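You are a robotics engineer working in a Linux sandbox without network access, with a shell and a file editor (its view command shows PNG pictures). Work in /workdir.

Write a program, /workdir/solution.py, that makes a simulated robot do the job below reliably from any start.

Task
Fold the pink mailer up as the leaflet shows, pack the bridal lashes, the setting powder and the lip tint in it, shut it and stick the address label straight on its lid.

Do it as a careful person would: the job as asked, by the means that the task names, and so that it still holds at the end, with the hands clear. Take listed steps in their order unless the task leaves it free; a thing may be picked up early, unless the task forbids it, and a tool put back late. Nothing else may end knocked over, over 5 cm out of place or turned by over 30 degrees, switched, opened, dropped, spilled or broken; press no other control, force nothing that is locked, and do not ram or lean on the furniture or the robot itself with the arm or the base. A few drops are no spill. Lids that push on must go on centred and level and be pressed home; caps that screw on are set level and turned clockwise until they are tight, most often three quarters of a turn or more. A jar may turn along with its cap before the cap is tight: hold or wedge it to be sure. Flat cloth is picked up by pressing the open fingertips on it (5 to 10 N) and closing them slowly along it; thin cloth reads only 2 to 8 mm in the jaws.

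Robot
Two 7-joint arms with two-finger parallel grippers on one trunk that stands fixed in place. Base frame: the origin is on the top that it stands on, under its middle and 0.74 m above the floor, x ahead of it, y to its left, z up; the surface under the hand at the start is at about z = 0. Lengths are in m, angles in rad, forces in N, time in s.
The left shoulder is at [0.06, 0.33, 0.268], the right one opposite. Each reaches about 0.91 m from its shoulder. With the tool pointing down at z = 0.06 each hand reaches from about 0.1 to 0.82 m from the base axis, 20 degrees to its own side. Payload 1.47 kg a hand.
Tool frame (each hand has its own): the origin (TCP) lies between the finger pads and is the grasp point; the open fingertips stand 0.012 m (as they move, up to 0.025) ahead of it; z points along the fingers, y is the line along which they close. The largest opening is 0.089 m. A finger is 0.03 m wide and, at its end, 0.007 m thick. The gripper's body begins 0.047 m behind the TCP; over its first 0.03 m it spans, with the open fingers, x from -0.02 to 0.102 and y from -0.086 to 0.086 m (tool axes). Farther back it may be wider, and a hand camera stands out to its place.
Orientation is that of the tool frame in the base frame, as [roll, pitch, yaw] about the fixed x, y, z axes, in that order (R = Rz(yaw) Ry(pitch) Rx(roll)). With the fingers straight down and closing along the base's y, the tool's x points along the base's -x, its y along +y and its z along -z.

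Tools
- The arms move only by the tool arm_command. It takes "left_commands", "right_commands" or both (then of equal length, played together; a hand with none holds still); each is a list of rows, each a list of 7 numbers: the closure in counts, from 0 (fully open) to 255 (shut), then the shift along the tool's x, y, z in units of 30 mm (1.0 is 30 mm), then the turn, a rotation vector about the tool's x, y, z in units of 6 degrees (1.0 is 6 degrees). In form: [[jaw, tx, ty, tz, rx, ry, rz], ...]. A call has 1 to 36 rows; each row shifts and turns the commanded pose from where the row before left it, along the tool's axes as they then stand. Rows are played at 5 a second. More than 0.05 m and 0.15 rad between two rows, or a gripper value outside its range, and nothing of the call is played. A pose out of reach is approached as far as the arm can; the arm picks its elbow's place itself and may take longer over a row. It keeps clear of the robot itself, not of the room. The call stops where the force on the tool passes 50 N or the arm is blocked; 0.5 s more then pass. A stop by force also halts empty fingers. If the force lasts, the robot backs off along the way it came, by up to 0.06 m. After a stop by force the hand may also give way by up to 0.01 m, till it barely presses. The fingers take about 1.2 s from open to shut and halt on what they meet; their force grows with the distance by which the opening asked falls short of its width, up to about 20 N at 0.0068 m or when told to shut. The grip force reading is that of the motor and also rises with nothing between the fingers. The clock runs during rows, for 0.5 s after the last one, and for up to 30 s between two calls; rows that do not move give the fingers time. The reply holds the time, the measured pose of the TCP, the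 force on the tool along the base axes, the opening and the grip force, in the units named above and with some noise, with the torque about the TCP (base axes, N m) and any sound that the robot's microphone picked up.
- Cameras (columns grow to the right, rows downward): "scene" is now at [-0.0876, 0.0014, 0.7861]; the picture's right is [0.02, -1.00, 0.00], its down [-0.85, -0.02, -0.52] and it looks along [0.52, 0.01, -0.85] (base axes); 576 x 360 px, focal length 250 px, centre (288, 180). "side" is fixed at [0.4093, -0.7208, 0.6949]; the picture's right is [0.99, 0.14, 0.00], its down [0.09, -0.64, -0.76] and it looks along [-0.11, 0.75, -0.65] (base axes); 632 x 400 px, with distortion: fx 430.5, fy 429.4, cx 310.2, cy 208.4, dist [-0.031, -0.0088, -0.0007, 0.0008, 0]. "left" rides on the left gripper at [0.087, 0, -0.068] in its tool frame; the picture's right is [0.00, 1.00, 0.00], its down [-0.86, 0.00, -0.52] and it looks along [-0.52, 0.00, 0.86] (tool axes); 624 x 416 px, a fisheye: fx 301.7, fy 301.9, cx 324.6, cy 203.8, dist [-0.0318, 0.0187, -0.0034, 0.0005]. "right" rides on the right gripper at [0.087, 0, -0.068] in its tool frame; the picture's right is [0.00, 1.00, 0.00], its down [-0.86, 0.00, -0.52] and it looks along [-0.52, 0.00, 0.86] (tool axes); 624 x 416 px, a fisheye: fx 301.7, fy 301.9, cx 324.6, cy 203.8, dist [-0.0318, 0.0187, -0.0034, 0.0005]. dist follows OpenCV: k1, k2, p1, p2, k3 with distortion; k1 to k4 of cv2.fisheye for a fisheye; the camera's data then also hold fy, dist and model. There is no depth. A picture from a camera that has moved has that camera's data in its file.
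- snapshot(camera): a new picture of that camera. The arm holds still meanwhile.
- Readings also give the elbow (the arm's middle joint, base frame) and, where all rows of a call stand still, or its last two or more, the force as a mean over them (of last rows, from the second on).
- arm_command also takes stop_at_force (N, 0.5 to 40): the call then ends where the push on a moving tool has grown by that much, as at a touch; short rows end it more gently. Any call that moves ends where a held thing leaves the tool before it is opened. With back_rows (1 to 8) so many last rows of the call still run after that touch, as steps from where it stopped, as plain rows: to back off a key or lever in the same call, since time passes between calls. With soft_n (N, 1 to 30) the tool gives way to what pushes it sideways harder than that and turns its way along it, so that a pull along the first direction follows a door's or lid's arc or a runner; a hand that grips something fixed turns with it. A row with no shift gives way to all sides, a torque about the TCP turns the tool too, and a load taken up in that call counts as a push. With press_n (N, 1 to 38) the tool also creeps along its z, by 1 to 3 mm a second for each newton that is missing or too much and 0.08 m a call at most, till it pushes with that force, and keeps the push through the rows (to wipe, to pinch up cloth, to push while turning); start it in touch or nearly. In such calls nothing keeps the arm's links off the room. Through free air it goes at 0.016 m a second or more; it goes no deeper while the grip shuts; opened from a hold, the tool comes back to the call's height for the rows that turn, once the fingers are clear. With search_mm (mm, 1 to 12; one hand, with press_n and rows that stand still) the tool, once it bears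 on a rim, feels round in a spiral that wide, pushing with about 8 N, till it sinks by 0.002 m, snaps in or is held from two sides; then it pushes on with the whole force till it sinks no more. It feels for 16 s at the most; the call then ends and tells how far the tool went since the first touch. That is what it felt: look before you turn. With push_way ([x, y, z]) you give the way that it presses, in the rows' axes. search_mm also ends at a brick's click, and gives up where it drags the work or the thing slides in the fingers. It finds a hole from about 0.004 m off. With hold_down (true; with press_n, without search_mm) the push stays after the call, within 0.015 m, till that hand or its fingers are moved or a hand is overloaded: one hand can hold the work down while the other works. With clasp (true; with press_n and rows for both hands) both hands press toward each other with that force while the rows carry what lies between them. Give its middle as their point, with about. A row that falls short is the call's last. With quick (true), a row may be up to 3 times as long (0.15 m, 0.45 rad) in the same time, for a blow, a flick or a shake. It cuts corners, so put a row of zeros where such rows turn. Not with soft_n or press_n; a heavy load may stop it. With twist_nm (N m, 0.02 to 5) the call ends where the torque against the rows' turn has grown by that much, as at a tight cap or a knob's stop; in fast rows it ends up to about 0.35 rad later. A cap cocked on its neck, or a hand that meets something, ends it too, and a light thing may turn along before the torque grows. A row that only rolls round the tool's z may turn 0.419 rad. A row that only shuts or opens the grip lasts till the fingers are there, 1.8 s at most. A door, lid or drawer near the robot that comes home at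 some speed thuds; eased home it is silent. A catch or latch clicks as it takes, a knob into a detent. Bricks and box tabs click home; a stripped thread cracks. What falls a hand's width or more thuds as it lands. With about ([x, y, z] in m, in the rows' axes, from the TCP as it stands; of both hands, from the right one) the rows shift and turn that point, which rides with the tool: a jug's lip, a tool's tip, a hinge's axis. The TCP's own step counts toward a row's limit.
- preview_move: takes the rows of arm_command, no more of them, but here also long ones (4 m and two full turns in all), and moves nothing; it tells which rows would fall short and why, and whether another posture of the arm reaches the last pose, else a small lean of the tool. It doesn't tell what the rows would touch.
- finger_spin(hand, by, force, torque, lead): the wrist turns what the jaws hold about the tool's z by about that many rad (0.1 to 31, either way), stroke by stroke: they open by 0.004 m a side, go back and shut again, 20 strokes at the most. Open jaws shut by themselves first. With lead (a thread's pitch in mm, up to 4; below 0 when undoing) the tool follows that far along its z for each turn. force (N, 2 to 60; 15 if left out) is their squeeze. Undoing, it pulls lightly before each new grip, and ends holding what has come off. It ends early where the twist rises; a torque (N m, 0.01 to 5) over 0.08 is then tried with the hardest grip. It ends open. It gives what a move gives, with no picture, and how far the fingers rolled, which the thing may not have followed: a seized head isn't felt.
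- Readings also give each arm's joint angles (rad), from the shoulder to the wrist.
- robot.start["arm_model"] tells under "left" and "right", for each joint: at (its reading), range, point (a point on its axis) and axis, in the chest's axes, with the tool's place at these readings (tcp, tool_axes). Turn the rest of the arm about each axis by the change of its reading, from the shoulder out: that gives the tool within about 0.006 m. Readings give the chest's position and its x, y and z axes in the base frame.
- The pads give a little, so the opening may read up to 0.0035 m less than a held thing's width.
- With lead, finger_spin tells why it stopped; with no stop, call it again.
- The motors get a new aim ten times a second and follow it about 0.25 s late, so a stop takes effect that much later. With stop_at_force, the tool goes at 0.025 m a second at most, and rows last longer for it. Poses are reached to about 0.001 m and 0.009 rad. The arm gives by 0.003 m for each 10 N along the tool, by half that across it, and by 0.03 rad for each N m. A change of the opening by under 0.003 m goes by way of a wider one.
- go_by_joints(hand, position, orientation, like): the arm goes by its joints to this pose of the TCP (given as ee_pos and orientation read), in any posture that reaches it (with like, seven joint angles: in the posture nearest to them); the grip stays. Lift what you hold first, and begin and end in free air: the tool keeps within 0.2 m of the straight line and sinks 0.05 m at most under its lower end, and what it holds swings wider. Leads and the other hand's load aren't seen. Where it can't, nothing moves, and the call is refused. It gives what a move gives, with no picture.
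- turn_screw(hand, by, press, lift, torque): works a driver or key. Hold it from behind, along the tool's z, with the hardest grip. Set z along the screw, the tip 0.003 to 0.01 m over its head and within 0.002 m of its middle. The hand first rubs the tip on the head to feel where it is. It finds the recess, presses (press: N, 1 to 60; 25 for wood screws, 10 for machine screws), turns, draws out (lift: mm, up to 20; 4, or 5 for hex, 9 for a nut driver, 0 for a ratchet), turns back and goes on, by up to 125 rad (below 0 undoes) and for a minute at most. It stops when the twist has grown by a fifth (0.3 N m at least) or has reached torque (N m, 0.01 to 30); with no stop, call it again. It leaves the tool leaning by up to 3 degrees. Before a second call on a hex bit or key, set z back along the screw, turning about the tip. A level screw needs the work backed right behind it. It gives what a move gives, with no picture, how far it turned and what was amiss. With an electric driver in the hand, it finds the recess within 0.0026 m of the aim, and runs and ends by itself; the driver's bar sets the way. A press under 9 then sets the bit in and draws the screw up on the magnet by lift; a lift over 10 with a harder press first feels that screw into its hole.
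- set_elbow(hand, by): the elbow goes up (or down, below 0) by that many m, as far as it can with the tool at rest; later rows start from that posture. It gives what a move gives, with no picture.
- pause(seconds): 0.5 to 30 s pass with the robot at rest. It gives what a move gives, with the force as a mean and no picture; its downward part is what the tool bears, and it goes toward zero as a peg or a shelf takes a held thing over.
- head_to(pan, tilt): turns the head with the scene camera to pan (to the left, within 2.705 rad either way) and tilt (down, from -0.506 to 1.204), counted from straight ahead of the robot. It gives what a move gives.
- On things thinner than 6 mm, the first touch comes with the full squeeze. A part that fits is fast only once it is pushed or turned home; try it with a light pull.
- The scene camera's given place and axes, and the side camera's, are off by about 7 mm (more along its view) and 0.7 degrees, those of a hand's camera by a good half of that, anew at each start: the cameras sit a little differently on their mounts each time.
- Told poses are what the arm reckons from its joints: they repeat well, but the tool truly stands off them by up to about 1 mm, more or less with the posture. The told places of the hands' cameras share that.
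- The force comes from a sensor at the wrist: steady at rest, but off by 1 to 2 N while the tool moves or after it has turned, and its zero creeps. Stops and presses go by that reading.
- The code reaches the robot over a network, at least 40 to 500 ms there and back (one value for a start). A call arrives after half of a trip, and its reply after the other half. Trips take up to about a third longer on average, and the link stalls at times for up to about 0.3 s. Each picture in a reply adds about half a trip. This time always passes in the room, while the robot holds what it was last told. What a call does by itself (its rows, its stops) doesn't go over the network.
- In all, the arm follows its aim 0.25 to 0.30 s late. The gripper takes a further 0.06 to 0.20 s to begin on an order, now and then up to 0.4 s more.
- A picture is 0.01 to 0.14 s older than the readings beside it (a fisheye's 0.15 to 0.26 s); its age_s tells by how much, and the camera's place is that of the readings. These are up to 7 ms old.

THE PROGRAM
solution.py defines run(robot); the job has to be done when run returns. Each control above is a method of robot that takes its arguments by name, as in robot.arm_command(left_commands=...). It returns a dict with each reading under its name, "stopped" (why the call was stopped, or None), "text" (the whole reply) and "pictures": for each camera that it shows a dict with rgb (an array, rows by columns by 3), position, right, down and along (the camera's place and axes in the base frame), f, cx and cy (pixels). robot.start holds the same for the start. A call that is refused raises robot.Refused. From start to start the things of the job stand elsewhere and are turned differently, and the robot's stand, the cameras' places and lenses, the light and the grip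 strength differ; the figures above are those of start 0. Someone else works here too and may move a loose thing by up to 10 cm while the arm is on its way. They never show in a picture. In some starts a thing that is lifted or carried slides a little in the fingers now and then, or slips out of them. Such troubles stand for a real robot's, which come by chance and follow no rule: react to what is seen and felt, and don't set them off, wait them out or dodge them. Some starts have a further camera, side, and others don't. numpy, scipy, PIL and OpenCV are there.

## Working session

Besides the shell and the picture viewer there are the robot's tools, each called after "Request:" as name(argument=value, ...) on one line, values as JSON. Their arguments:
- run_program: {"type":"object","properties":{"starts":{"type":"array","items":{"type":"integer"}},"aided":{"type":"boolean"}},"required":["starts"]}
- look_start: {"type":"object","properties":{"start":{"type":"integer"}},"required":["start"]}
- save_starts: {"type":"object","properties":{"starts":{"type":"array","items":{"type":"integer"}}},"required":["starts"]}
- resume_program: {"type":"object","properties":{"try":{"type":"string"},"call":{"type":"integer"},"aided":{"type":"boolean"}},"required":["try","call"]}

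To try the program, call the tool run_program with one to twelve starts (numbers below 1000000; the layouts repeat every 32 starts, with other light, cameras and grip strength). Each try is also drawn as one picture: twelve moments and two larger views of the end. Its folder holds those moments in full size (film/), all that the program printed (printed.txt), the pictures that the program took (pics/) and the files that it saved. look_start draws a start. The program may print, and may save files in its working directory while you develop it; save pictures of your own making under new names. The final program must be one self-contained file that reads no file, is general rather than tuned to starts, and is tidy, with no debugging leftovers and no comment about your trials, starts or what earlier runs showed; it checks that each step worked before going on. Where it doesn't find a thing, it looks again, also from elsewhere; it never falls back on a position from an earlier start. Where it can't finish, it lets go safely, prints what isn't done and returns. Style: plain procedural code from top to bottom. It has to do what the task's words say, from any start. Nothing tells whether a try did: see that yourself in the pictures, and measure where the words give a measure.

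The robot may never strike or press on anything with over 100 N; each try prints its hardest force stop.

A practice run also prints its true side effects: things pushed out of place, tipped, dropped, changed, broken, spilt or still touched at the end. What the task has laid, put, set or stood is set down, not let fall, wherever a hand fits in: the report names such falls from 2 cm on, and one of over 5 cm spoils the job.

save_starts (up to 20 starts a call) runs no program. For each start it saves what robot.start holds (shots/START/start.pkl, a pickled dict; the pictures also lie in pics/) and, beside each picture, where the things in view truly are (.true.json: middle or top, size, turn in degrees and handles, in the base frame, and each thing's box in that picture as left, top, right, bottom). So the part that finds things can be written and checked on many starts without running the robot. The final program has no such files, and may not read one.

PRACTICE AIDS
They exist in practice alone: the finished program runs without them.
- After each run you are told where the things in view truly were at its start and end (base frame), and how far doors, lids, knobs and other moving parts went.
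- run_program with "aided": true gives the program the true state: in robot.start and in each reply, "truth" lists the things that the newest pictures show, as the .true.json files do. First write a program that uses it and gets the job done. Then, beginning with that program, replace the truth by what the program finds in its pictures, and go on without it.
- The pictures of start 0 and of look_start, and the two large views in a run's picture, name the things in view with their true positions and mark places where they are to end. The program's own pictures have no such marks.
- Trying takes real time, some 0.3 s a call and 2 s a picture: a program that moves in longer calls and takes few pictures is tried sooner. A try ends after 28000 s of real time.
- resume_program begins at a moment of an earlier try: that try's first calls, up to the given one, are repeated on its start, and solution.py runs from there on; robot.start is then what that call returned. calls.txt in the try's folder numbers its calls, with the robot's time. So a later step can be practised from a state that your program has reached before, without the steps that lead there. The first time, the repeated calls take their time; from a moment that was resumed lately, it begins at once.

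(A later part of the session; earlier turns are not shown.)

```bash
cd /workdir && sed -n 561,1060p solution.py
```

```text
    def wrongness(change):
        return sum((misfit(view, {**M, **change}, 4) ** 2).sum() for view in views)

    def try_out(changes):
        refit({'x': 60, 'y': 60, 'yaw': 20}, (16, 8))
        best = min(changes, key=wrongness)
        if wrongness(best) < 0.8 * wrongness({}):
            M.update(best)

    for shift in [None, 0 * UP] + [70 * heading(way) for way in range(0, 360, 60)]:
        if shift is not None:
            M.clear()
            M.update(before, x=before['x'] + shift[0], y=before['y'] + shift[1])
            loose = not any(M['outer', side] for side in SIDES)
            creases = list(dict.fromkeys(['back'] * loose + ['lid', *creases]))
            if loose:
                try_out([{'base': base, 'back': back, 'lid': lid} for back in range(0, 91, 10) for lid in (-25, 0) for base in (0, back)])
        if guesses:
            try_out(guesses)
        for crease in creases:
            try_out([{crease: angle} for angle in range(-30 * (crease == 'lid'), 111, 10)])
        refit({'x': 30, 'y': 30, 'yaw': 15, **{crease: 15 for crease in [*creases] + ['base'] * bool(M['base'])}}, (8, 4, 2))
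        if bareness(views) < 0.045:
            return
    M.clear()
    M.update(before)
    raise Failed('the mailer does not look as it should')


# ---------------------------------------------------------------- the room on the table

def park(hand, y=None, height=130):
    """Takes a hand high up beside the mailer, with its camera on it."""
    y = M['y'] if y is None else y
    position = np.array([np.clip(M['x'], 270, 400), y + 250 * LEFTWARD[hand], 260])
    if np.linalg.norm(position - S['aim'][hand][0]) > 45:
        travel({hand: (position, tool(bearing(position - (M['x'], y, 0))), OPEN * (hand != S['labeller']))}, height)
        straighten(hand)


def review(*creases, guesses=()):
    """Parks the free hands and finds the mailer again."""
    for hand in HANDS:
        if hand != S['carrier']:
            park(hand)
    if S['reviewed'] is not S['reply']:
        locate(*creases, guesses=guesses)
        S['reviewed'] = S['reply']


def look_from(*stands, middle=0):
    """Views of both hands from mirrored stands (x, y, z, azimuth, pitch)."""
    views = []
    for x, y, z, azimuth, pitch in stands:
        travel({hand: (np.array([x, middle + side * y, z], float), tool(side * azimuth, pitch), OPEN) for hand, side in zip(HANDS, SIDES)})
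        views += look(*HANDS)
    return views


def search(names, views):
    """Finds things in the views, and looks from more places while one is missing."""
    for stand in ((320, 360, 250, 0, 15), (230, 560, 250, 25, 10), (250, 170, 220, -30, 0), (130, 570, 220, 70, 10), (400, 470, 220, 60, 5), None):
        missing = []
        for name in names:
            found = find(views, name, TOP[name], S['things'][TINT][0] if name == POWDER and TINT in S['things'] else None)
            if found:
                S['things'][name] = found
            else:
                missing.append(name)
        if not missing:
            return
        if stand:
            views += look_from(stand)
    raise Failed(f'the {missing[0]} was not found')


def survey():
    """Finds everything, learns how the cameras sit from the flat blank, and maps the free room."""
    views = look_from((320, 360, 250, 0, 15), (230, 560, 250, 25, 10))
    scene = look('scene')
    expect(find_blank(scene[0]) > 0.6, 'the flat mailer was not found')
    near = look_from((290, 150, 200, -25, 5), (310, 250, 260, 85, 0), middle=M['y']) + scene
    fit(near + views[:2], {'x': 30, 'y': 30, 'yaw': 10, **{(camera, k): (4 if k < 3 else 2) * (1 if camera in HANDS else 2)
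                                                           for camera in S['table'] for k in range(6)}})
    expect(bareness(near) < 0.03, 'the mailer did not lie still')
    views += near
    search((LABEL, LASHES, TINT, POWDER), views)
    map_room(views)


def map_room(views):
    """Notes where the table ends, and how far each place above it is from the nearest obstacle."""
    x, y, z = np.meshgrid(*(np.arange(low, high + 1, 10.0) for low, high in zip(ROOM_CORNER, (1100, 800, 400))), indexing='ij', sparse=True)

    def outside(name, back, length, width):
        centre, yaw = S['things'][name]
        local = (x - centre[0] + 1j * (y - centre[1])) * np.exp(-1j * np.radians(yaw))
        return np.maximum(abs(local.real) - length / 2, abs(local.imag - back) - width / 2)

    tray, feeder = outside(TINT, 0, 160, 260), outside(LABEL, 46, 120, 148)
    robot = (np.hypot(x, y) < 52) & (z < 65) | (abs(y) < 25) & (x > -30 - z / 8) & (x < np.where(z < 125, 75, 55 - z / 8))
    robot |= np.hypot(x - 60, abs(y) - 330) < np.where(z < 180, 64, 115)
    votes = sum(from_above(view, view['green'] | (silhouette(view, M) > 0), (300, 0, 0), 800, 10).T for view in views)
    taken = ndimage.binary_opening(votes < 1.3, np.ones((4, 4)))[..., None] & ~ndimage.binary_dilation(robot[..., :1], iterations=2)
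    taken &= np.minimum(tray, feeder) > 20
    far = x[(x > 330) & (taken[:, abs(y.ravel()) < 200].mean(1, keepdims=True) > 0.15) | (x > 600)].min() - 5
    if heading(M['yaw'])[1] < 0:
        # The mailer's lid points to the leaflet, which leans away from it.
        height, S['edge'] = np.maximum(55 * taken, np.minimum(28 * np.cumsum(taken & (x > far), 0), 270)), np.inf
    else:
        height, S['edge'] = 55 * (taken & (x < far - 10)), far
    solid = (z < height) | (tray < 4) & (z < 25) | (feeder < 4) & (z < 85) | robot & (z > 15)
    S['room'] = ndimage.distance_transform_edt(~solid, 10) - 5


def placed(points, places):
    """Points of the mailer's frame in the base frame, for many places (x, y, yaw) of the mailer."""
    flat = (points @ [1, 1j, 0]) * np.exp(1j * np.radians(places[..., 2:])) + places[..., :1] + 1j * places[..., 1:2]
    return np.stack(np.broadcast_arrays(flat.real, flat.imag, points[:, 2]), -1)


def hand_margin(hand, way, places, gripping=False):
    """How much reach, wrist turn and room a hand has to spare along a way that rides with the mailer."""
    margin, twist = np.inf, LEFTWARD[hand] * 17
    for where in way:
        wrists = placed(to_mailer([wrist(where)]), places)[..., 0, :]
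        out = wrists - SHOULDER[hand]
        distance, radial = np.linalg.norm(out, axis=-1), bearing(out) - places[..., 2] + M['yaw']
        wound = twist_and_lean(hand, where)[0] - radial
        twist = wound if gripping else twist + wrap(wound - twist)
        dip = np.radians(np.interp(distance, (300, 500, 660), (65, 56, 37))) - np.arcsin(out[..., 2] / distance)
        forearm = np.stack([np.cos(dip) * np.cos(np.radians(radial)), np.cos(dip) * np.sin(np.radians(radial)), -np.sin(dip)], -1)
        forearm = forearm @ where[1][:, :2]
        last_joint = abs(twist + wrap(bearing(forearm) - twist))
        dodge = np.linalg.norm(forearm, axis=-1) * np.sin(np.radians(np.clip(last_joint - 175, -90, 90)))
        turning = np.interp(LEFTWARD[hand] * twist, (-360, -163, -155, 160, 192, 197, 360), (-400, 0, 14, 14, 4, 0, -400))
        room = (clearance(placed(to_mailer(balls(where)), places)) - HAND_BALLS[:, 3]).min(-1)
        margin = np.minimum(margin, np.minimum.reduce([spare_reach(hand, wrists), turning, 13 - 45 * dodge, room]))
    return margin


def table_margin(points, places):
    return S['edge'] - placed(np.array([(x, y, 0) for x, y in points]), places)[..., 0].max(-1)


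def card_margin(bends, places):
    return np.min([clearance(placed(outline[1], places)).min(-1) for outline in folded({**M, **bends}).values()], axis=0) - 5


def item_margin(name, places):
    """How much room an open hand has to spare between an item and the open mailer."""
    local = ((S['things'][name][0] - places) @ [1, 1j, 0]) * np.exp(-1j * np.radians(places[..., 2]))
    return np.maximum(abs(local.real) - 165, abs(local.imag - 45) - 160)


def way_to_room(grips, needs, pressed=((0, -15),), bends=(), item=None, facing=None):
    """The places by which the gripping hands can slide the mailer to the nearest one with room for the next step.

    There the hands can go the needed ways, the pressed points are over the table, the card can bend, and the item can be gripped.
    """
    start, facing = mailer_place(), facing or squared(M['yaw'])
    spans = (24, 32, 12 if abs(wrap(M['yaw'] - facing)) < 60 else 36)
    places = start + np.stack(np.meshgrid(*(np.arange(-n, n + 1) for n in spans), indexing='ij'), -1) * (10, 10, 5)
    passing = np.minimum.reduce([card_margin({}, places), table_margin([(0, 20)], places)]
                                + [hand_margin(hand, [where], places, True) for hand, where in grips.items()])
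    askew = abs(wrap(places[..., 2] - facing))
    margin = np.minimum.reduce([passing, table_margin(pressed, places), 5 * (55 - askew), places[..., 0] - 120]
                               + [card_margin(bend, places) for bend in bends]
                               + ([item_margin(item, places) / 3] if item else [])
                               + [hand_margin(hand, way, places) for hand, way in needs])
    # An arm that works far across the body may wind up at the shoulder.
    worker, way = needs[0]
    across = (-LEFTWARD[worker] * placed(to_mailer([wrist(where) for where in way]), places)[..., 1]).max(-1)
    margin = np.minimum(margin, 12) - np.interp(across, (10, 70), (0, 7))
    toll, cost = 1 + np.minimum(passing - 8, 0) ** 2 / 4, np.full(margin.shape, 1e6)
    cost[spans] = 0
    strides = np.linalg.norm(np.indices((3, 3, 3)) - 1, axis=0)
    for _ in range(2 * max(spans)):
        cost = np.minimum(cost, ndimage.grey_erosion(cost, structure=-strides, mode='nearest') + toll)
    worth = margin - (askew / 22) ** 2 - np.maximum(cost, cost[passing > 8].min(initial=1e6)) / 8
    cells = [np.array(np.unravel_index(worth.argmax(), cost.shape))]
    if margin[spans] > min(margin[tuple(cells[0])] - 3, 6):
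        return []
    cost = np.pad(cost, 1, constant_values=1e6)
    while tuple(cells[-1]) != spans:
        around = cost[tuple(slice(k, k + 3) for k in cells[-1])] + strides
        cells.append(cells[-1] - 1 + np.unravel_index(around.argmin(), around.shape))
    return [places[tuple(cell)] for cell in cells[::-1]]


def along(hands, path):
    """The ways of hands that ride with the mailer through a row of places."""
    return {hand: [(placed(to_mailer([position]), place)[0], turn('z', place[2] - M['yaw']) @ axes) for place in path]
            for hand, (position, axes) in S['aim'].items() if hand in hands}


def slide(hands, path):
    move(along(hands, path))
    M['x'], M['y'], M['yaw'] = path[-1]


def make_room(needs, *more, **options):
    """Slides the mailer in the carrier's grip to where the ways, each given with the side of its hand, have room."""
    hand = S['carrier']
    needs = [(hand_on(side), way) for side, way in needs]
    if M['front'] > 45:
        needs.append((partner(hand), [front_grip(-side_of(hand))]))
    path = way_to_room({hand: S['aim'][hand]}, needs, *more, **options)
    if path:
        park(partner(hand), (min if hand == 'left' else max)(place[1] for place in path))
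        slide([hand], path)
        check_grip()
        review()


# ---------------------------------------------------------------- holding the mailer

def outward(side, pitch=0, lean=0):
    """Tool axes with the camera toward a side; the hand leans toward the mailer's front."""
    return tool(90 - 90 * side, pitch, lean * side)


def check_grip():
    expect(1.5 < opening(S['carrier']) < 10, 'the card is not in the fingers')


def let_go(hand, gap=40, back=45):
    grip = S['aim'][hand]
    move({hand: [(*grip, gap), shifted(grip, -back * grip[1][:, 2])]})
    settle(hand)


def release():
    hand, S['carrier'] = S['carrier'], None
    if hand:
        let_go(hand, 24 if S['packed'] else 40)


def on_blank(side, y):
    return at((55 * side, y, 6), tool(-90))


def front_grip(side, offset=0, pitch=-20):
    return at(FRONT_CREASE + (offset * side, 0, 38), outward(side, pitch))


def grip_front(side, *manner):
    """Makes the hand on that side the carrier: it pinches the front wall."""
    hand = hand_on(side)
    if S['carrier'] != hand:
        release()
        review('front')
        upright = front_grip(side, *manner)
        grip = swung(swung(upright, FRONT_CREASE, 'x', M['base']), BACK_CREASE, 'x', -M['base'])
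        travel({hand: (*shifted(grip, -50 * grip[1][:, 2]), 24 if S['packed'] else 66)})
        S['carrier'] = hand
        move({hand: [grip, (*grip, 0), upright]})
        check_grip()
        M.update(front=90, base=0)


# ---------------------------------------------------------------- folding

def raise_flap(worker, crease, length, rest, angles, lean):
    """Folds a flap over till it sets. Under a flat one the two fingers work their way one after the other."""
    out, side, gap, rise = np.sign(crease[1]), side_of(worker), 44, 8
    half, level = gap / 2 + 2.3, np.zeros(3)

    def behind(angle, lap, inset=0, pitch=0, roll=0, yaw=0):
        axes = tool(-90, out * pitch) @ turn('z', out * side * yaw) @ turn('x', side * roll)
        edge = (0, out * (length - inset + half * np.sin(np.radians(abs(yaw)))), -1.5)
        spot = (16 * out, 0, ahead(gap) - lap + half * np.tan(np.radians(roll)))
        return at(crease + turn('x', out * angle) @ edge + level, axes, spot)

    if rest > 15:
        travel({worker: (*behind(rest, 16, -5), gap)})
        hold(partner(worker), (0, -3 * out, 0))
    else:
        beside = behind(0, 0, -5, yaw=3)
        travel({worker: (*shifted(beside, 5 * UP), gap)})
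        nudge(worker, -11 * UP, step=2, stop_at_force=5)
        level[2] = pose(worker)[0][2] - beside[0][2] + 0.4
        expect(abs(level[2]) < 3, 'the fingers did not meet the table beside the flap')
        hold(partner(worker), (0, -3 * out, 0))
        move({worker: [behind(0, 0, -1, yaw=3)]})
        roll, lifted = np.degrees(np.arcsin(rise / 2 / half)), np.degrees(rise / length)
        way = [behind(0, 0, yaw=3)] * 6 + [behind(0, 0, roll=roll * k / 4, yaw=3) for k in range(1, 5)]
        way += [behind(0, 0, roll=roll, yaw=yaw) for yaw in (0, -3, -3)]
        way += [behind(lifted * (1 + k), rise, roll=roll * (1 - k), yaw=-3) for k in (0.5, 1)]
        way += [behind(angle, rise) for angle in np.linspace(2 * lifted, 35, 7)[1:]]
        move({worker: way}, press_n=7, push_way=[float(out), 0, 0])
        rest = 35
    way = [behind(a, max(10, 8 + (a - 35) / 6), 3 * (a < 45), lean * max(a - 35, 0) / 62) for a in (25, 35, 45, 60, 75, 90) if a > rest]
    way += [behind(a, 0, 17, lean) for a in angles]
    move({worker: way})
    wait(7)
    move({worker: way[-2::-1]})
    let_up(partner(worker))
    settle(worker)


def raise_front(side):
    review('front')
    travel({hand_on(side): (*on_blank(side, 22), 0)})
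    raise_flap(hand_on(-side), FRONT_CREASE - (45 * side, 0, 0), 68.8, M['front'], (105, 120, 132, 142), 25)
    M['front'] = 80
    review('front')
    expect(M['front'] > 70, 'the front wall does not stand')


def raise_tuck(side):
    """Stands the tuck flap up as a handle."""
    travel({hand_on(-side): (*at((-60 * side, 140, 6), tool(-90, -12)), 0)})
    raise_flap(hand_on(side), np.array([28 * side, 220.1, 1.5]), 61.9, M['tuck'], (105, 118), 12)
    M['tuck'] = 68
    review('tuck')
    expect(M['tuck'] > 50, 'the tuck flap does not stand')


def tuck_grip(side, back, base=0):
    """The pose that holds the tuck flap with the back wall and the base swung up so far."""
    attitude = turn('x', -14)
    root = FRONT_CREASE + turn('x', base) @ ((20 * side, 103, 0) + turn('x', back) @ (0, 168.6, 0))
    return at(root + attitude @ (0, 0, 30), attitude @ outward(side, -15))


def grip_tuck(side):
    """Makes the hand on that side the carrier: it pinches the tuck flap."""
    hand = hand_on(side)
    if S['carrier'] != hand:
        review('back', 'tuck')
        if M['back'] + M['tuck'] < 38:
            raise_tuck(side)
        M['back'] *= M['back'] > 8
        grip = tuck_grip(side, M['back'])
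        travel({hand: (*shifted(grip, -45 * grip[1][:, 2]), 50 if M['back'] + M['tuck'] > 60 else 80)})
        S['carrier'] = hand
        move({hand: [grip, (*grip, 0)]})
        check_grip()
        M['tuck'] = 76 - M['back']


def lift_lid(side):
    """Draws the blank out by its tuck flap and creases the back wall by swinging the lid up."""
    lifter, holder = hand_on(side), hand_on(-side)
    grip_tuck(side)
    make_room([(side, [tuck_grip(side, 50), tuck_grip(side, 100)]), (-side, [on_blank(-side, -58)])], bends=[{'back': 100, 'tuck': -24}])
    travel({holder: (*on_blank(-side, -58), 0)})
    hold(holder, (0, -2, 0))
    move({lifter: [tuck_grip(side, angle) for angle in range(10, 101, 10) if angle > M['back']]})
    wait(6)
    move({lifter: [tuck_grip(side, angle) for angle in (90, 80, 70, 58, 45)]})
    M.update(back=45, tuck=31)
    let_up(holder, 60)
    check_grip()


def lever_front(side):
    """Starts the front wall's crease by lifting the base, with the lid, by the tuck flap."""
    lifter, holder = hand_on(side), hand_on(-side)
    grip_tuck(side)
    at_front = [at((45 * side, y, z), tool(-90, pitch)) for y, z, pitch in ((-136, 10, 0), (-105, 48, -10), (-70, 48, -22))]
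    make_room([(side, [tuck_grip(side, 35, 60)]), (side, at_front), (side, [front_grip(side, 55, -5)]),
               (-side, [on_blank(-side, -71), on_blank(-side, 22)])], bends=[{'base': 30, 'back': 75}])
    travel({holder: (*on_blank(-side, -71), 0)})
    hold(holder, (0, -2, 0))
    move({lifter: [tuck_grip(side, np.interp(base, (0, 60), (45, 35)), base) for base in range(10, 61, 10)]})
    wait(4)
    move({lifter: [tuck_grip(side, 40, 45), tuck_grip(side, 45, 25)]})
    let_up(holder, 60)
    move({lifter: [tuck_grip(side, 45, 12), tuck_grip(side, 45)]})
    check_grip()
    release()
    M.update(front=25, back=45, tuck=15)
    review('back', 'lid', 'tuck', 'front')
    expect(M['back'] > 22 and M['front'] > 10, 'the creases have not set')


def lever_back(side):
    """Creases the back wall by swinging the base up by its front wall."""
    lifter, holder = hand_on(side), hand_on(-side)

    def on_back():
        return at((-55 * side, 90, 7), outward(-side, 0, -5))

    def raised(*angles):
        return [swung(swung(S['aim'][lifter], FRONT_CREASE, 'x', 0.67 * angle), BACK_CREASE, 'x', -angle) for angle in angles]

    grip_front(side, 55, -5)
    make_room([(side, raised(34, 68)), (-side, [on_back()])], [(-55 * side, 70)], [{'back': 12}, {'back': 28}])
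    up, down, home = raised(11, 22, 33, 44, 55, 68), raised(58, 46, 34), raised(22, 10, 0)
    travel({holder: (*on_back(), 0)})
    hold(holder, push=27)
    move({lifter: up})
    wait(2)
    move({lifter: down})
    let_up(holder, 100)
    move({lifter: home})
    M['back'] = 27
    check_grip()
    review('back')
    expect(M['back'] > 18, 'the back wall is not creased')


def push_back(side):
    """Pushes the lid up by the root of its wing, then presses the creased back wall far over, so that it springs back to upright."""
    holder, worker = hand_on(-side), hand_on(side)
    # A pressing arm gives way forward, which lengthens or shortens its lever on the wall.
    lever = 62 - 2.5 * heading(M['yaw'])[1]

    def on_base(forward=0, above=0):
        return at((-70 * side, -31 - forward, 5 + above), tool(-90, -17), (16, 0, 25))

    def behind(x, radius, angle, lean, lap=0, above=0):
        axes = tool(90, -lean, side * np.interp(x, (0, 100), (0, 10)))
        position, axes = at(BACK_CREASE + (x * side, 0, above) + turn('x', angle) @ (0, radius, -1.5), axes, (-16, 0, 25 - lap))
        # The hand is edge-on beside the lid, and it crosses the wing's crease with its leading corner raised.
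        return position, axes @ turn('z', side * (-90 if lap else 20 * (x > 0)))

    def pushing():
        rest = min(M['back'] + 0.6 * min(M['lid'], 0), 68)
        way = [behind(104, 180, rest - 2 - rest ** 2 / 600, 8, 30)]
        way += [behind(104, 155, angle, np.interp(angle, (45, 60, 75, 90), (8, 10, 14, 22)), lap)
                for angle, lap in zip(np.linspace(rest + 5, 90, 5), (30, 24, 20, 18, 18))]
        way += [behind(*p) for p in ((98, 128, 98, 22), (60, 115, 100, 22), (-10, 90, 100, 22))]
        way += [behind(-55, 69, *p) for p in ((103, 22, 0, 13), (116, 22, 0, 11), (130, 24, 0, 7))]
        return way + [behind(-55, lever + 2, 143, 26), behind(-55, lever, 152, 27)]

    def leaving():
        return [behind(-55, lever - 2, a, 26) for a in (152, 135, 115, 95, 65)] + [behind(-10, 90, 35, 24, 1), behind(20, 140, 28, 15, 1)]

    review('back', 'lid')
    if M['back'] > 79:
        return
    grip_front(side, 55, -5)
    make_room([(side, pushing() + leaving()), (-side, [on_base(), on_base(15, 40), on_base(50, 200)])],
              [(-70 * side, -28), (-55 * side, -28)], [{'back': angle} for angle in (120, 148)])
    if M['back'] < 40:
        # The lid still outweighs the base, so the front wall stays in the grip till the base is held.
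        move({worker: [swung(S['aim'][worker], FRONT_CREASE, 'x', 18)]})
    else:
        release()
        review('front', 'back')
    travel({holder: (*on_base(), 0)})
    hold(holder, (0, -3, 0))
    release()
    travel({worker: (*pushing()[0], 0)})
    free = force(worker)
    move({worker: pushing()[1:-2]}, step=15)
    move({worker: pushing()[-2:], holder: [shifted(S['aim'][holder], 4 * UP)]}, step=8)
    expect((force(worker) - free)[2] > 5, 'the lid slipped off the fingers')
    let_up(holder, 12)
    play({holder: [on_base(15, 40), on_base(45, 140), on_base(50, 200)]})
    nudge(worker, mailer_axes() @ (0, 1, -12), step=5)
    for _ in range(5):
        if (force(worker) - free)[2] < 27:
            nudge(worker, -3 * UP, step=1.5)
    M.update({'front': 75, 'back': 86, 'lid': -25, ('back ear', 1): -24, ('back ear', -1): -24})
    park(holder)
    wait(5)
    move({worker: leaving()})
    settle(worker)
    review('front', 'back', 'lid')
    expect(M['back'] > 79, 'the back wall does not stand')


def behind_ear(side, wall, angle, reach=37, clear=0):
    """The pose that pushes the ear of the back (+1) or front (-1) wall to an angle. A wall that is still loose gives way."""
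    sine, cosine = heading(angle)[1::-1]
    give = np.interp(angle, (0, 90, 170), (0, 0.6, 2)) * (wall > 0 and M['outer', -side] < 45)
    off = 1.5 + (5 if wall > 0 else 8) * abs(cosine) + clear
    point = (side * (90 + reach * cosine + off * max(0, sine)), wall * (51.5 - reach * sine + off * cosine + give),
             np.interp(angle, (30, 150), (28 if wall > 0 else 22, 17)))
    lean = np.interp(angle, (30, 150), (0, 25 if wall > 0 else -10))
    return at(point, outward(side, np.interp(angle, (10, 70, 150), (-40 if wall > 0 else -25, -25, -15)), lean), (-16, 0, 25))


def ear_way(side, wall):
    start = ((-40, 64, 22), (-40, 33, 22), (-25, 35, 5)) if wall > 0 else ((0, 58, 20), (0, 37, 20))
    way = [behind_ear(side, wall, *p) for p in start] + [behind_ear(side, wall, a) for a in (0, 30, 60, 90, 120, 145, 160, 170)]
    return [shifted(way[1], 40 * side * heading(M['yaw'])) if wall > 0 else way[0]] + way[1:]


def fold_ears(side):
    worker = hand_on(side)
    make_room([(side, ear_way(side, 1)[::2] + ear_way(side, -1)[::3])], [(88 * side, -10), (0, -15)])
    travel({worker: (*ear_way(side, 1)[0], 0)})
    for wall, name in ((1, 'back ear'), (-1, 'front ear')):
        move({worker: ear_way(side, wall)})
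        wait(4)
        move({worker: [behind_ear(side, wall, a) for a in (150, 120, 90, 60)] + [behind_ear(side, wall, 30, 70)]})
        M[name, side] = 90


def right_back_wall(side):
    """Pushes the back wall upright again by the lid's edge, since folding its ear leans it out."""
    def pushing():
        return [at((45 * side, y, z), tool(-90, 5), (16, 0, 25)) for y, z in ((225, 125), (200, 140), (170, 165), (120, 188), (70, 195))]
```

```bash
cd /workdir && sed -n 1061,1560p solution.py
```

```text
    make_room([(side, pushing())])
    way = pushing()
    travel({hand_on(side): (*way[0], 0)})
    move({hand_on(side): way})
    move({hand_on(side): way[:1:-1] + [shifted(way[1], 35 * UP)]})


def astride(side, x, z, gap, lean):
    """The pose of open fingers astride a side wall, by the place of the inner fingertip."""
    return (*at((side * x, -3, z), tool(-90, 0, -lean * side), (0, gap / 2 * side, ahead(gap))), gap)


def rolling(side):
    return [astride(side, *p) for p in ((58, 70, 40, 20), (57, 55, 40, 15), (56, 42, 40, 8), (55, 32, 40, 0), (55, 19, 40, 0))]


def raise_side(side):
    """Tilts the mailer to get under a flat side flap, raises it and bends it over the ears."""
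    holder, worker = hand_on(-side), hand_on(side)
    loose = M['outer', -side] < 45
    far = 236.4 if loose else 94.8
    tilt = np.degrees(np.arcsin(65 / (far + 93.3)))

    def tilted(share, lean):
        return swung(swung(grip, FRONT_CREASE, 'x', lean * loose), (-far * side, 0, 1.5), 'y', -side * tilt * share)

    def under(share, angle, clear=0):
        x, z, _ = (far + 93.3) * heading(tilt * share) + 143 * heading(angle)
        return at((side * (x - far + clear), -5, z), tool(-90, 0, -20 * side), (0, 13 * side, -10))

    grip = S['aim'][holder]
    make_room([(side, [under(1, tilt - 4, 25), under(1, 30), under(0, 55), *rolling(side)[::2]]), (-side, [grip, tilted(1, 10)])],
              [(88 * side, -10), (0, -15), (-far * side, 0)])
    grip = S['aim'][holder]
    travel({worker: (*shifted(under(1, tilt - 4, 25), 70 * UP), 0)})
    move({holder: [tilted(0, 10), tilted(1, 10)]})
    check_grip()
    move({worker: [under(1, tilt - 4, 25), under(1, tilt - 4, 5)]})
    steps = ((1, tilt + 4, 10), (1, 30, 10), (0.67, 37, 10), (0.33, 45, 10), (0, 55, 10), (0, 65, 5), (0, 76, 0), (0, 88, 0))
    move({worker: [under(share, angle) for share, angle, _ in steps], holder: [tilted(share, lean) for share, _, lean in steps]})
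    check_grip()
    raise_elbow(worker, 90)
    move({worker: [astride(side, *p) for p in ((90, 108, 15, 20), (78, 104, 30, 20), (66, 96, 40, 20), (59, 84, 40, 20))]})


def catch_side(side):
    """Raises a rolled side flap that has sprung back half way."""
    def catching():
        return [astride(side, *p) for p in ((185, 85, 80, 25), (115, 76, 80, 25), (75, 82, 75, 25), (45, 86, 65, 25), (50, 78, 50, 22))]

    make_room([(side, catching() + rolling(side)[::2])], [(88 * side, -10), (0, -15)])
    travel({hand_on(side): catching()[0]})
    move({hand_on(side): catching()}, step=15)


def roll_side(side):
    """Rolls the raised side flap down inside and strokes its tab into the slot, first lightly, then firmly."""
    def wedge(z, span, gap=15):
        return astride(side, 94.8 - span, z, gap, -np.degrees((gap - span) / (71 - z)))

    worker = hand_on(side)
    M.update({('outer', side): 42, ('top', side): 42, ('inner', side): 62})
    move({worker: rolling(side) + [wedge(*p) for p in ((19, 32, 32), (20, 24, 25), (22, 18, 20), (24, 12), (24, 12), (24, 12))]})
    move({worker: [wedge(*p) for p in ((26, 10), (27, 8), (27, 6), (24, 5), (18, 6), (17, 10), (18, 13))]}, step=1)
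    move({worker: [wedge(*p) for p in ((25, 13), (27, 6), (27, 3), (19, 2), (17, 7), (16, 10), (17, 14))]}, step=1)
    let_go(worker, 30, 72)


def press_tab(side):
    worker = hand_on(side)
    move({worker: [(*at((88 * side, -5, 92), tool(-90)), 0), at((88 * side, -5, 77), tool(-90))]})
    move({worker: [S['aim'][worker]] * 8}, press_n=14)
    let_up(worker)


def make_side(side):
    if not (M['top', side] and S['clicked']):
        if M['front ear', side]:
            # After a go that failed, the flap may lie flat, stand half raised, or be rolled and sprung back.
            review(('outer', side), guesses=[{('outer', side): angle, ('top', side): 42 * rolled, ('inner', side): 62 * rolled}
                                             for angle in range(0, 61, 10) for rolled in (0, 1)])
        grip_front(-side)
        if M['outer', side] < 15:
            fold_ears(side)
        if M['outer', -side] < 45:
            right_back_wall(side)
        if M['top', side]:
            catch_side(side)
        else:
            raise_side(side)
        S['clicked'] = False
        roll_side(side)
        press_tab(side)
    expect(S['clicked'], 'the side wall did not click home')
    M.update({'back': 86, **{(name, side): 90 for name in ('outer', 'top', 'inner')}})
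    review('lid')


# ---------------------------------------------------------------- packing

def sight(name):
    """Looks at a thing from close by with the nearer hand. Tells that hand, and the thing's top centre and yaw."""
    for swing in (0, 40, -40):
        hand, centre = nearer_hand(name), S['things'][name][0]
        out = (centre - SHOULDER[hand]) * [1, 1, 0]
        radial = np.clip(bearing(out), *((-55, 100) if hand == 'left' else (-100, 55)))
        stand = SHOULDER[hand] * [1, 1, 0] + max(np.linalg.norm(out), 225) * heading(radial) + 190 * UP
        park(partner(hand), (min if hand == 'left' else max)(stand[1], M['y']))
        travel({hand: (stand, tool(radial + swing), OPEN)})
        straighten(hand)
        found = find(look(hand), name, TOP[name], centre)
        if found:
            S['things'][name] = found
            return hand, *found
    search([name], look('scene'))
    return nearer_hand(name), *S['things'][name]


def grip_for(hand, name, top, yaw):
    """The most upright grip across an item that the arm can reach: its pitch and pose."""
    radial = bearing(top - SHOULDER[hand])
    length, width, height = SIZE[name]
    for pitch in sorted(range(-36, 37, 3), key=abs):
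        for quarter in (0, 90) if length == width else (0,):
            axes = tool(radial + wrap(yaw + quarter - radial, 180), pitch)
            lift = 3 + 16 * np.sin(np.radians(abs(pitch))) - height
            grip = top + lift * UP - ahead(width) * axes[:, 2], axes
            if spare_reach(hand, wrist(grip)) > 6:
                return pitch, grip
    raise Failed(f'the {name} is out of reach')


def set_down(hand, where, width):
    """Lowers what a hand carries onto a place and lets go. Tells whether it stayed in the fingers till then."""
    for height, step in ((75, 45), (8, 45), (-0.5, 3)):
        kept = opening(hand) > width - 6
        if kept:
            move({hand: [shifted(where, height * UP)]}, step=step)
    S['load'] = None
    move({hand: [(*S['aim'][hand], width + 8), shifted(where, 90 * UP), (*shifted(where, 120 * UP), OPEN)]})
    return kept


def slide_by_top(hand, name, by):
    """Drags an item with the fingertips on its trailing edge, where they don't roll it over."""
    top, axes = S['things'][name][0], grip_for(hand, name, *S['things'][name])[1][1]
    touch = top - 7 * by / np.linalg.norm(by) + (2 + 16 * abs(axes[2, 0])) * UP - axes @ TIP, axes
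    travel({hand: (*shifted(touch, 20 * UP), 0)}, 0)
    move({hand: [touch]})
    hold(hand, push=7)
    nudge(hand, by, step=4)
    let_up(hand)


def clear_beside(hand, name, views):
    """Slides aside another item that leaves no room for a finger beside this one. Tells whether there was one."""
    position, axes = grip_for(hand, name, *S['things'][name])[1]
    for other in ITEMS[ITEMS.index(name) + 1:]:
        if found := find(views, other, TOP[other], position):
            spine = (found[0] + np.outer(range(-50, 51, 10), heading(found[1])) - position) @ axes
            across = min(spine[abs(spine[:, 0]) < 25, 1], key=abs, default=np.inf)
            gap = abs(across) - (SIZE[name][1] + SIZE[other][1]) / 2
            if gap < 25:
                S['things'][other] = found
                slide_by_top(hand, other, np.sign(across) * (36 - gap) * axes[:, 1])
                return True
    return False


def pick_up(name):
    """Grips an item, after a last look from just above it. Tells the hand, its pitch, and the item's top centre in the tool's frame."""
    width = SIZE[name][1]
    hand, top, yaw = sight(name)
    expect(item_margin(name, mailer_place()) > 0, 'it lies too near the mailer')
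    for _ in range(4):
        travel({hand: (*shifted(grip_for(hand, name, top, yaw)[1], 35 * UP), OPEN)}, 0)
        views, before = look(hand), top
        top, yaw = S['things'][name] = find(views, name, TOP[name], top) or (top, yaw)
        expect(shows(*views, name, top), 'it is no longer there')
        if np.linalg.norm(top - before) < 11 and not clear_beside(hand, name, views):
            top = (top + before) / 2
            break
    pitch, grip = grip_for(hand, name, top, yaw)
    move({hand: [(*S['aim'][hand], width + 20), shifted(grip, 25 * UP), grip, (*grip, 0)]})
    expect(abs(opening(hand) - width) < 8, 'the fingers missed it')
    S['load'] = hand, grip, opening(hand) + 1
    return hand, pitch, grip[1].T @ (top - grip[0])


def pack(name):
    """Lays an item in the middle of the mailer, on top of those already in it."""
    length, width, height = SIZE[name]
    hand, place = nearer_hand(name), (0, 4, 3 + height + sum(SIZE[other][2] for other in S['packed']))

    def ease(where):
        return hand_margin(hand, [where], mailer_place())

    def inside(pitch, spot=(0, 0, 5)):
        return max((at(place, tool(azimuth, pitch), spot) for azimuth in ((-90,) if length == width else (0, 180))), key=ease)

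    pitch = grip_for(hand, name, *S['things'][name])[0]
    if min(ease(inside(pitch)), item_margin(name, mailer_place()) / 3) < 6:
        grip_front(side_of(S['carrier'] or hand))
        make_room([(side_of(hand), [inside(pitch)])], item=name)
    release()
    review('lid')
    hand, pitch, spot = pick_up(name)
    travel({hand: shifted(inside(pitch, spot), (100 - place[2]) * UP)}, 185)
    held = find(look(hand), name, 100, to_base(place))
    slid = np.clip((held[0] - to_base((0, 4, 100))) @ S['aim'][hand][1][:, 0], -25, 25) if held else 0
    kept = set_down(hand, inside(pitch, spot + (slid * (abs(slid) > 8), 0, 0)), S['load'][2])
    view, = look(hand)
    spots = [to_base(np.add(place, (x, 0, 0))) for x in (-40, 0, 40)]
    covered = any(from_above(view, view['pink'], spot, width / 2, 2).mean() < 0.6 for spot in spots)
    # Shaded card is as dark as the powder, which therefore counts as there when it hides the floor.
    seen = covered if name == POWDER else any(shows(view, name, spot) for spot in spots)
    expect(seen or kept and covered, 'it is not seen in the mailer')
    S['packed'].append(name)


# ---------------------------------------------------------------- shutting

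def lid_hinge():
    return BACK_CREASE + turn('x', M['back']) @ (0, 68.9, 0)


def fold_wing(side):
    """Sweeps a wing of the open lid round with one finger and pinches it flat against the lid till it sets."""
    worker = hand_on(side)

    def finger(out, forward, gap):
        slope = M['back'] + M['lid']
        point = lid_hinge() + turn('x', slope - 90) @ (side * (82 + out), -forward - 2, 52)
        return (*at(point, turn('x', slope - 82) @ outward(side, -45), (-16, side * gap / 2, ahead(gap))), gap)

    def sweeping():
        return [finger(*p) for p in ((95, -30, 56), (49, -30, 56), (49, -6, 56), (45, 31, 60), (33, 52, 68), (17, 61, 72), (0, 62, 74),
                                     (-15, 52, 66), (-26, 39, 54), (-32, 29, 40), (-34, 20, 25), (-34, 9, 8), (-34, 5, 0))]

    grip_front(-side)
    make_room([(side, sweeping())])
    locate('lid')
    start, *way = sweeping()
    travel({worker: start})
    move({worker: way})
    wait(3)
    caught = opening(worker) > 4.2
    move({worker: way[-3:3:-1] + [finger(60, 61, 72)]})
    settle(worker)
    M['wing', side] = 100
    review('lid', *[('wing', side)] * (not caught))
    expect(caught, 'the wing was not caught')


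def bend_tuck(side):
    """Pinches the tuck flap and pushes the lid back under it till its crease sets."""
    worker = hand_on(side)

    def pinch(slope, upright):
        attitude = turn('x', upright - 90)
        return at(lid_hinge() + turn('x', slope) @ (20 * side, 99.7, 0) + attitude @ (0, 0, 30), attitude @ outward(side, -15))

    grip_front(-side)
    make_room([(side, [pinch(M['back'] + M['lid'], 85), pinch(35, 107), pinch(12, 129)])], bends=[{'lid': 12 - M['back'], 'tuck': 115}])
    way = [pinch(*p) for p in np.linspace((M['back'] + M['lid'], 85), (12, 129), 6)]
    travel({worker: (*shifted(way[0], mailer_axes() @ (0, 18, 50)), 80)})
    move({worker: [shifted(way[0], mailer_axes() @ (0, 18, 0)), (*way[0], 0)]})
    expect(opening(worker) > 1.5, 'the tuck flap was not caught')
    move({worker: way[1:]})
    wait(7)
    expect(opening(worker) > 1.5, 'the tuck flap slipped out of the fingers')
    move({worker: [pinch(30, 124), pinch(48, 119)]})
    let_go(worker, 50, 50)
    nudge(worker, mailer_axes() @ (110 * side, 0, 20))
    M.update(lid=LID_SAG, tuck=66)


def close_lid(side):
    """One hand holds a side wall down; the other lays the lid over, steers the tuck flap in, presses it home and rights the back wall."""
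    holder, worker = hand_on(-side), hand_on(side)

    def on_wall():
        return at((-89 * side, 2, 78), outward(-side, -19), (-16, 0, ahead(70)))

    def tip_at(y, z, lean=0):
        return at((0, y, z), outward(side, -8, lean), (16, 0, 25))

    def on_lid(angle, above=3):
        return tip_at(*((0, 55, 70.4) + turn('x', angle) @ (0, 84, -above))[1:])

    review('lid')
    if M['lid'] < 0:
        grip_front(side)
        make_room([(side, [tip_at(160, 112), tip_at(-74, 130, 12)]), (-side, [on_wall()])], [(0, -45), (-95 * side, -20)])
    travel({holder: (*on_wall(), 70)})
    hold(holder, push=26)
    release()
    travel({worker: (*tip_at(160, 112), 0)})
    move({worker: [tip_at(125, 130), tip_at(95, 147), on_lid(90, 7), on_lid(110, 6), on_lid(130, 5), on_lid(150), on_lid(174)]})
    wait(8)
    move({worker: [on_lid(150), on_lid(130, 8), tip_at(-50, 150, 12), tip_at(-74, 130, 12)]})
    move({worker: [tip_at(y, z, 12) for y, z in ((-64, 110), (-55, 104), (-45, 101), (-41, 98), (-41, 86), (-43, 73), (-58, 74))]}, step=8)
    move({worker: [tip_at(-62, 85, 10), tip_at(-52, 135), tip_at(-10, 135)]})
    move({worker: [tip_at(-12, 110), tip_at(-24, 92), tip_at(-33, 78), tip_at(-37, 72), tip_at(-39, 69)]}, step=12)
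    wait(3)
    let_up(worker, 30)
    move({worker: [tip_at(72, 100), tip_at(72, 58), tip_at(61, 58), tip_at(61, 58), tip_at(72, 58), tip_at(72, 110)]})
    park(worker, height=220)
    let_up(holder)
    M.update({'back': 90, 'lid': 90, 'tuck': 90, ('wing', 1): 90, ('wing', -1): 90})
    review('lid')
    expect(M['lid'] > 84, 'the lid does not stay shut')


# ---------------------------------------------------------------- labelling

def label_grip(end, centre, yaw, droop=0):
    """The pose of a level hand on one end of a label's free edge; droop swings the other end down."""
    axes = tool(yaw + 90 - 90 * end, 0, 90 * end) @ turn('z', -droop * end) @ turn('y', S['slant'])
    return centre + 29.5 * end * heading(yaw) - axes @ (-15, 0, 33), axes


def over_lid(end, height):
    return label_grip(end, to_base((0, 4, 72 + height)), M['yaw'], 10)


def on_label(side, x, z, gap=20):
    """The pose of the hand on that side with its fingertips on the label's middle line."""
    return (*at((x * side, 4, z), outward(side), (0, 0, ahead(20))), gap)


def present_lid():
    """Slides the shut mailer between both hands to where a level hand can get over its lid, and presses its sides home again."""
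    holder = nearer_hand(LABEL)
    end, sides = LEFTWARD[holder], {hand: side_of(hand) for hand in HANDS}

    def at_sides(x, z, gap=50):
        return {hand: (*at((side * x, 0, z), outward(sides['right'])), gap) for hand, side in sides.items()}

    def both(*stations, step=45):
        move({hand: [at_sides(*station)[hand] for station in stations] for hand in HANDS}, step=step)

    review()
    held = over_lid(end, 22)
    needs = [(holder, [held, shifted(held, -50 * held[1][:, 2]), shifted(held, 30 * held[1][:, 0])]),
             (partner(holder), [on_label(-end, 44, 72)])]
    path = way_to_room(at_sides(121, 35), needs, [(-60, -30), (60, -30)], facing=90 if holder == 'left' else 40) or [mailer_place()]
    travel(at_sides(123, 35))
    both((108.5, 35), step=4)
    slide(HANDS, path)
    both((123, 35), (123, 100), (97, 100, 0), (97, 80, 0))
    both((97, 64, 0), step=3)
    wait(3)
    both((97, 100, 0), (123, 105, 0))
    # The hands go back together, since the turn may have crossed the arms.
    move(along(HANDS, path[::-1]))
    review('lid')


def take_label():
    """Peels the label off its feeder from one end."""
    if S['labeller']:
        return
    hand, centre, yaw = sight(LABEL)
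    end, stand = LEFTWARD[hand], S['aim'][hand]
    # Beside the arm's own base the hand comes in at a slant.
    S['slant'] = 8 * (np.linalg.norm((centre + 130 * end * heading(yaw) - SHOULDER[hand])[:2]) < 25)
    grip = label_grip(end, centre, yaw)
    aside = 35 * heading(yaw - 90) if np.linalg.norm(wrist(grip) - SHOULDER[hand]) < 610 else 26 * end * heading(yaw)
    travel({hand: (*shifted(grip, aside), 20)}, 160)
    move({hand: [grip, (*grip, 0)]})
    way = [label_grip(end, centre + rise * UP, yaw, droop) for rise, droop in ((0.5, 4), (1, 8), (2, 12), (3, 16), (5, 20), (40, 20))]
    move({hand: way}, step=5)
    move({hand: [label_grip(end, centre + aside + 70 * UP, yaw)]})
    S['labeller'] = hand
    travel({hand: stand}, 160)
    left_behind = find(look(hand), LABEL, TOP[LABEL], centre)
    if left_behind and np.linalg.norm(left_behind[0] - centre) < 25:
        S['labeller'] = None
    expect(S['labeller'], 'it stayed on its feeder')


def label_line(hand, height):
    """Looks how far the label over the lid is off the lid's middle line, and by how many degrees it is turned."""
    side = LEFTWARD[hand]
    travel({hand: on_label(side, 35, 160, OPEN)})
    seen = [to_mailer(points) for points in patches(*look(hand), LABEL, height)]
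    points = max((points for points in seen if abs(points.mean(0)[:2]).max() < 40), key=len, default=())
    expect(len(points) > 2000, 'the label is not seen over the lid')
    along = (side * points[:, 0]).max() - side * points[:, 0]
    slope, offset = np.polyfit(*points[(along > 9) & (along < 52), :2].T, 1)
    return offset, np.degrees(np.arctan(slope))


def press_on_label(hand, x):
    move({hand: [on_label(LEFTWARD[hand], x, z) for z in (97, 80)]})
    move({hand: [on_label(LEFTWARD[hand], x, 70)]}, step=2)
    hold(hand, push=9)


def lay_label():
    """One hand holds the label straight over the lid, and the other presses its free end on."""
    holder = S['labeller']
    presser, end = partner(holder), LEFTWARD[holder]
    travel({holder: over_lid(end, 45)}, 170)
    offset, skew = label_line(presser, 100)
    # The finger that peels off the label's corner turns it by a degree.
    held = shifted(swung(over_lid(end, 22), (0, offset, 0), 'z', -skew - end), mailer_axes() @ (0, np.clip(4 - offset, -10, 0), 0))
    move({holder: [shifted(held, 23 * UP), held]}, step=6)
    press_on_label(presser, 44)
    held = shifted(held, 4 * UP)
    move({holder: [(*held, 8), shifted(held, mailer_axes() @ (25 * end, 0, 0))]}, step=5)
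    nudge(holder, mailer_axes() @ (80 * end, -20, 40))
    # The fingers shut again, in case the label has stayed stuck to them.
    move({holder: [(*S['aim'][holder], 0)]})
    let_up(presser, 25)
    label_line(presser, 72)
    S['labeller'] = None


def press_label():
    presser = partner(nearer_hand(LABEL))
    park(partner(presser))
    travel({presser: on_label(LEFTWARD[presser], 25, 97)}, 0)
    for x in (25, 0, -28):
        press_on_label(presser, x)
        let_up(presser, 25)
    offset, skew = label_line(presser, 72)
    expect(abs(offset) < 20 and abs(skew) < 6, 'it does not lie straight on the lid')


# ---------------------------------------------------------------- the job

def withdraw():
    """Backs out of a stopped move, puts back what a hand carries, lets go of the mailer and takes both hands up and aside."""
    load, carrier, S['load'], S['carrier'] = S['load'], S['carrier'], None, None
    if S['retreat']:
        play(S['retreat'])
    if load and opening(load[0]) > 10:
        travel({load[0]: shifted(load[1], 75 * UP)})
        set_down(*load)
    for hand in HANDS:
        where = pose(hand)
        if where[0][2] < 240 and hand != S['labeller']:
            play({hand: [(*where, max(opening(hand), 24)), shifted(where, 20 * UP - 30 * where[1][:, 2])]})
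    first = partner(carrier or 'right')
    with suppress(Failed):
        park(first, height=260)
    park(partner(first), height=260)
    park(first, height=260)


def attempt(aim, step, *arguments):
    """Runs a step, up to four times. Tells whether it worked."""
    for _ in range(4):
        try:
            step(*arguments)
            return True
        except (Failed, S['robot'].Refused) as trouble:
            print(f'Trying to {aim}: {trouble}.')
        with suppress(Failed, S['robot'].Refused):
            withdraw()
    return False


def plan():
    """The steps of the job. Which wall is creased first depends on whether the lid lies toward the robot or away from it."""
    if hand_on(1) == 'left':
        side = -1
        creasing = [('raise the front wall', raise_front, -side), ('crease the back wall', lever_back, side)]
    else:
        side = side_of(HANDS[int(M['y'] < 0)])
        creasing = [('crease the back wall', lift_lid, side), ('crease the front wall', lever_front, side),
                    ('raise the front wall', raise_front, -side)]
    return [*creasing, ('raise the back wall', push_back, side), ('lock one side', make_side, side), ('lock the other side', make_side, -side),
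            *[(f'pack the {name}', pack, name) for name in ITEMS],
            ('fold one wing', fold_wing, side), ('fold the other wing', fold_wing, -side), ('bend the tuck flap', bend_tuck, -side),
            ('shut the lid', close_lid, side), ('make room for the label', present_lid), ('take the label', take_label),
            ('lay the label on', lay_label), ('press the label down', press_label)]


def run(robot):
    S['robot'] = robot
    note(robot.start)
    settle(*HANDS)
    S['gap'] = {hand: opening(hand) for hand in HANDS}
    if not attempt('find the things', survey):
        print('Nothing is done.')
        return
    steps = plan()
    while steps and attempt(*steps[0]):
        steps.pop(0)
    S['labeller'] = None
    attempt('clear the hands', withdraw)
    print('Not done: ' + ', '.join(step[0] for step in steps) + '.' if steps else 'The mailer is folded, packed, shut and labelled.')
```

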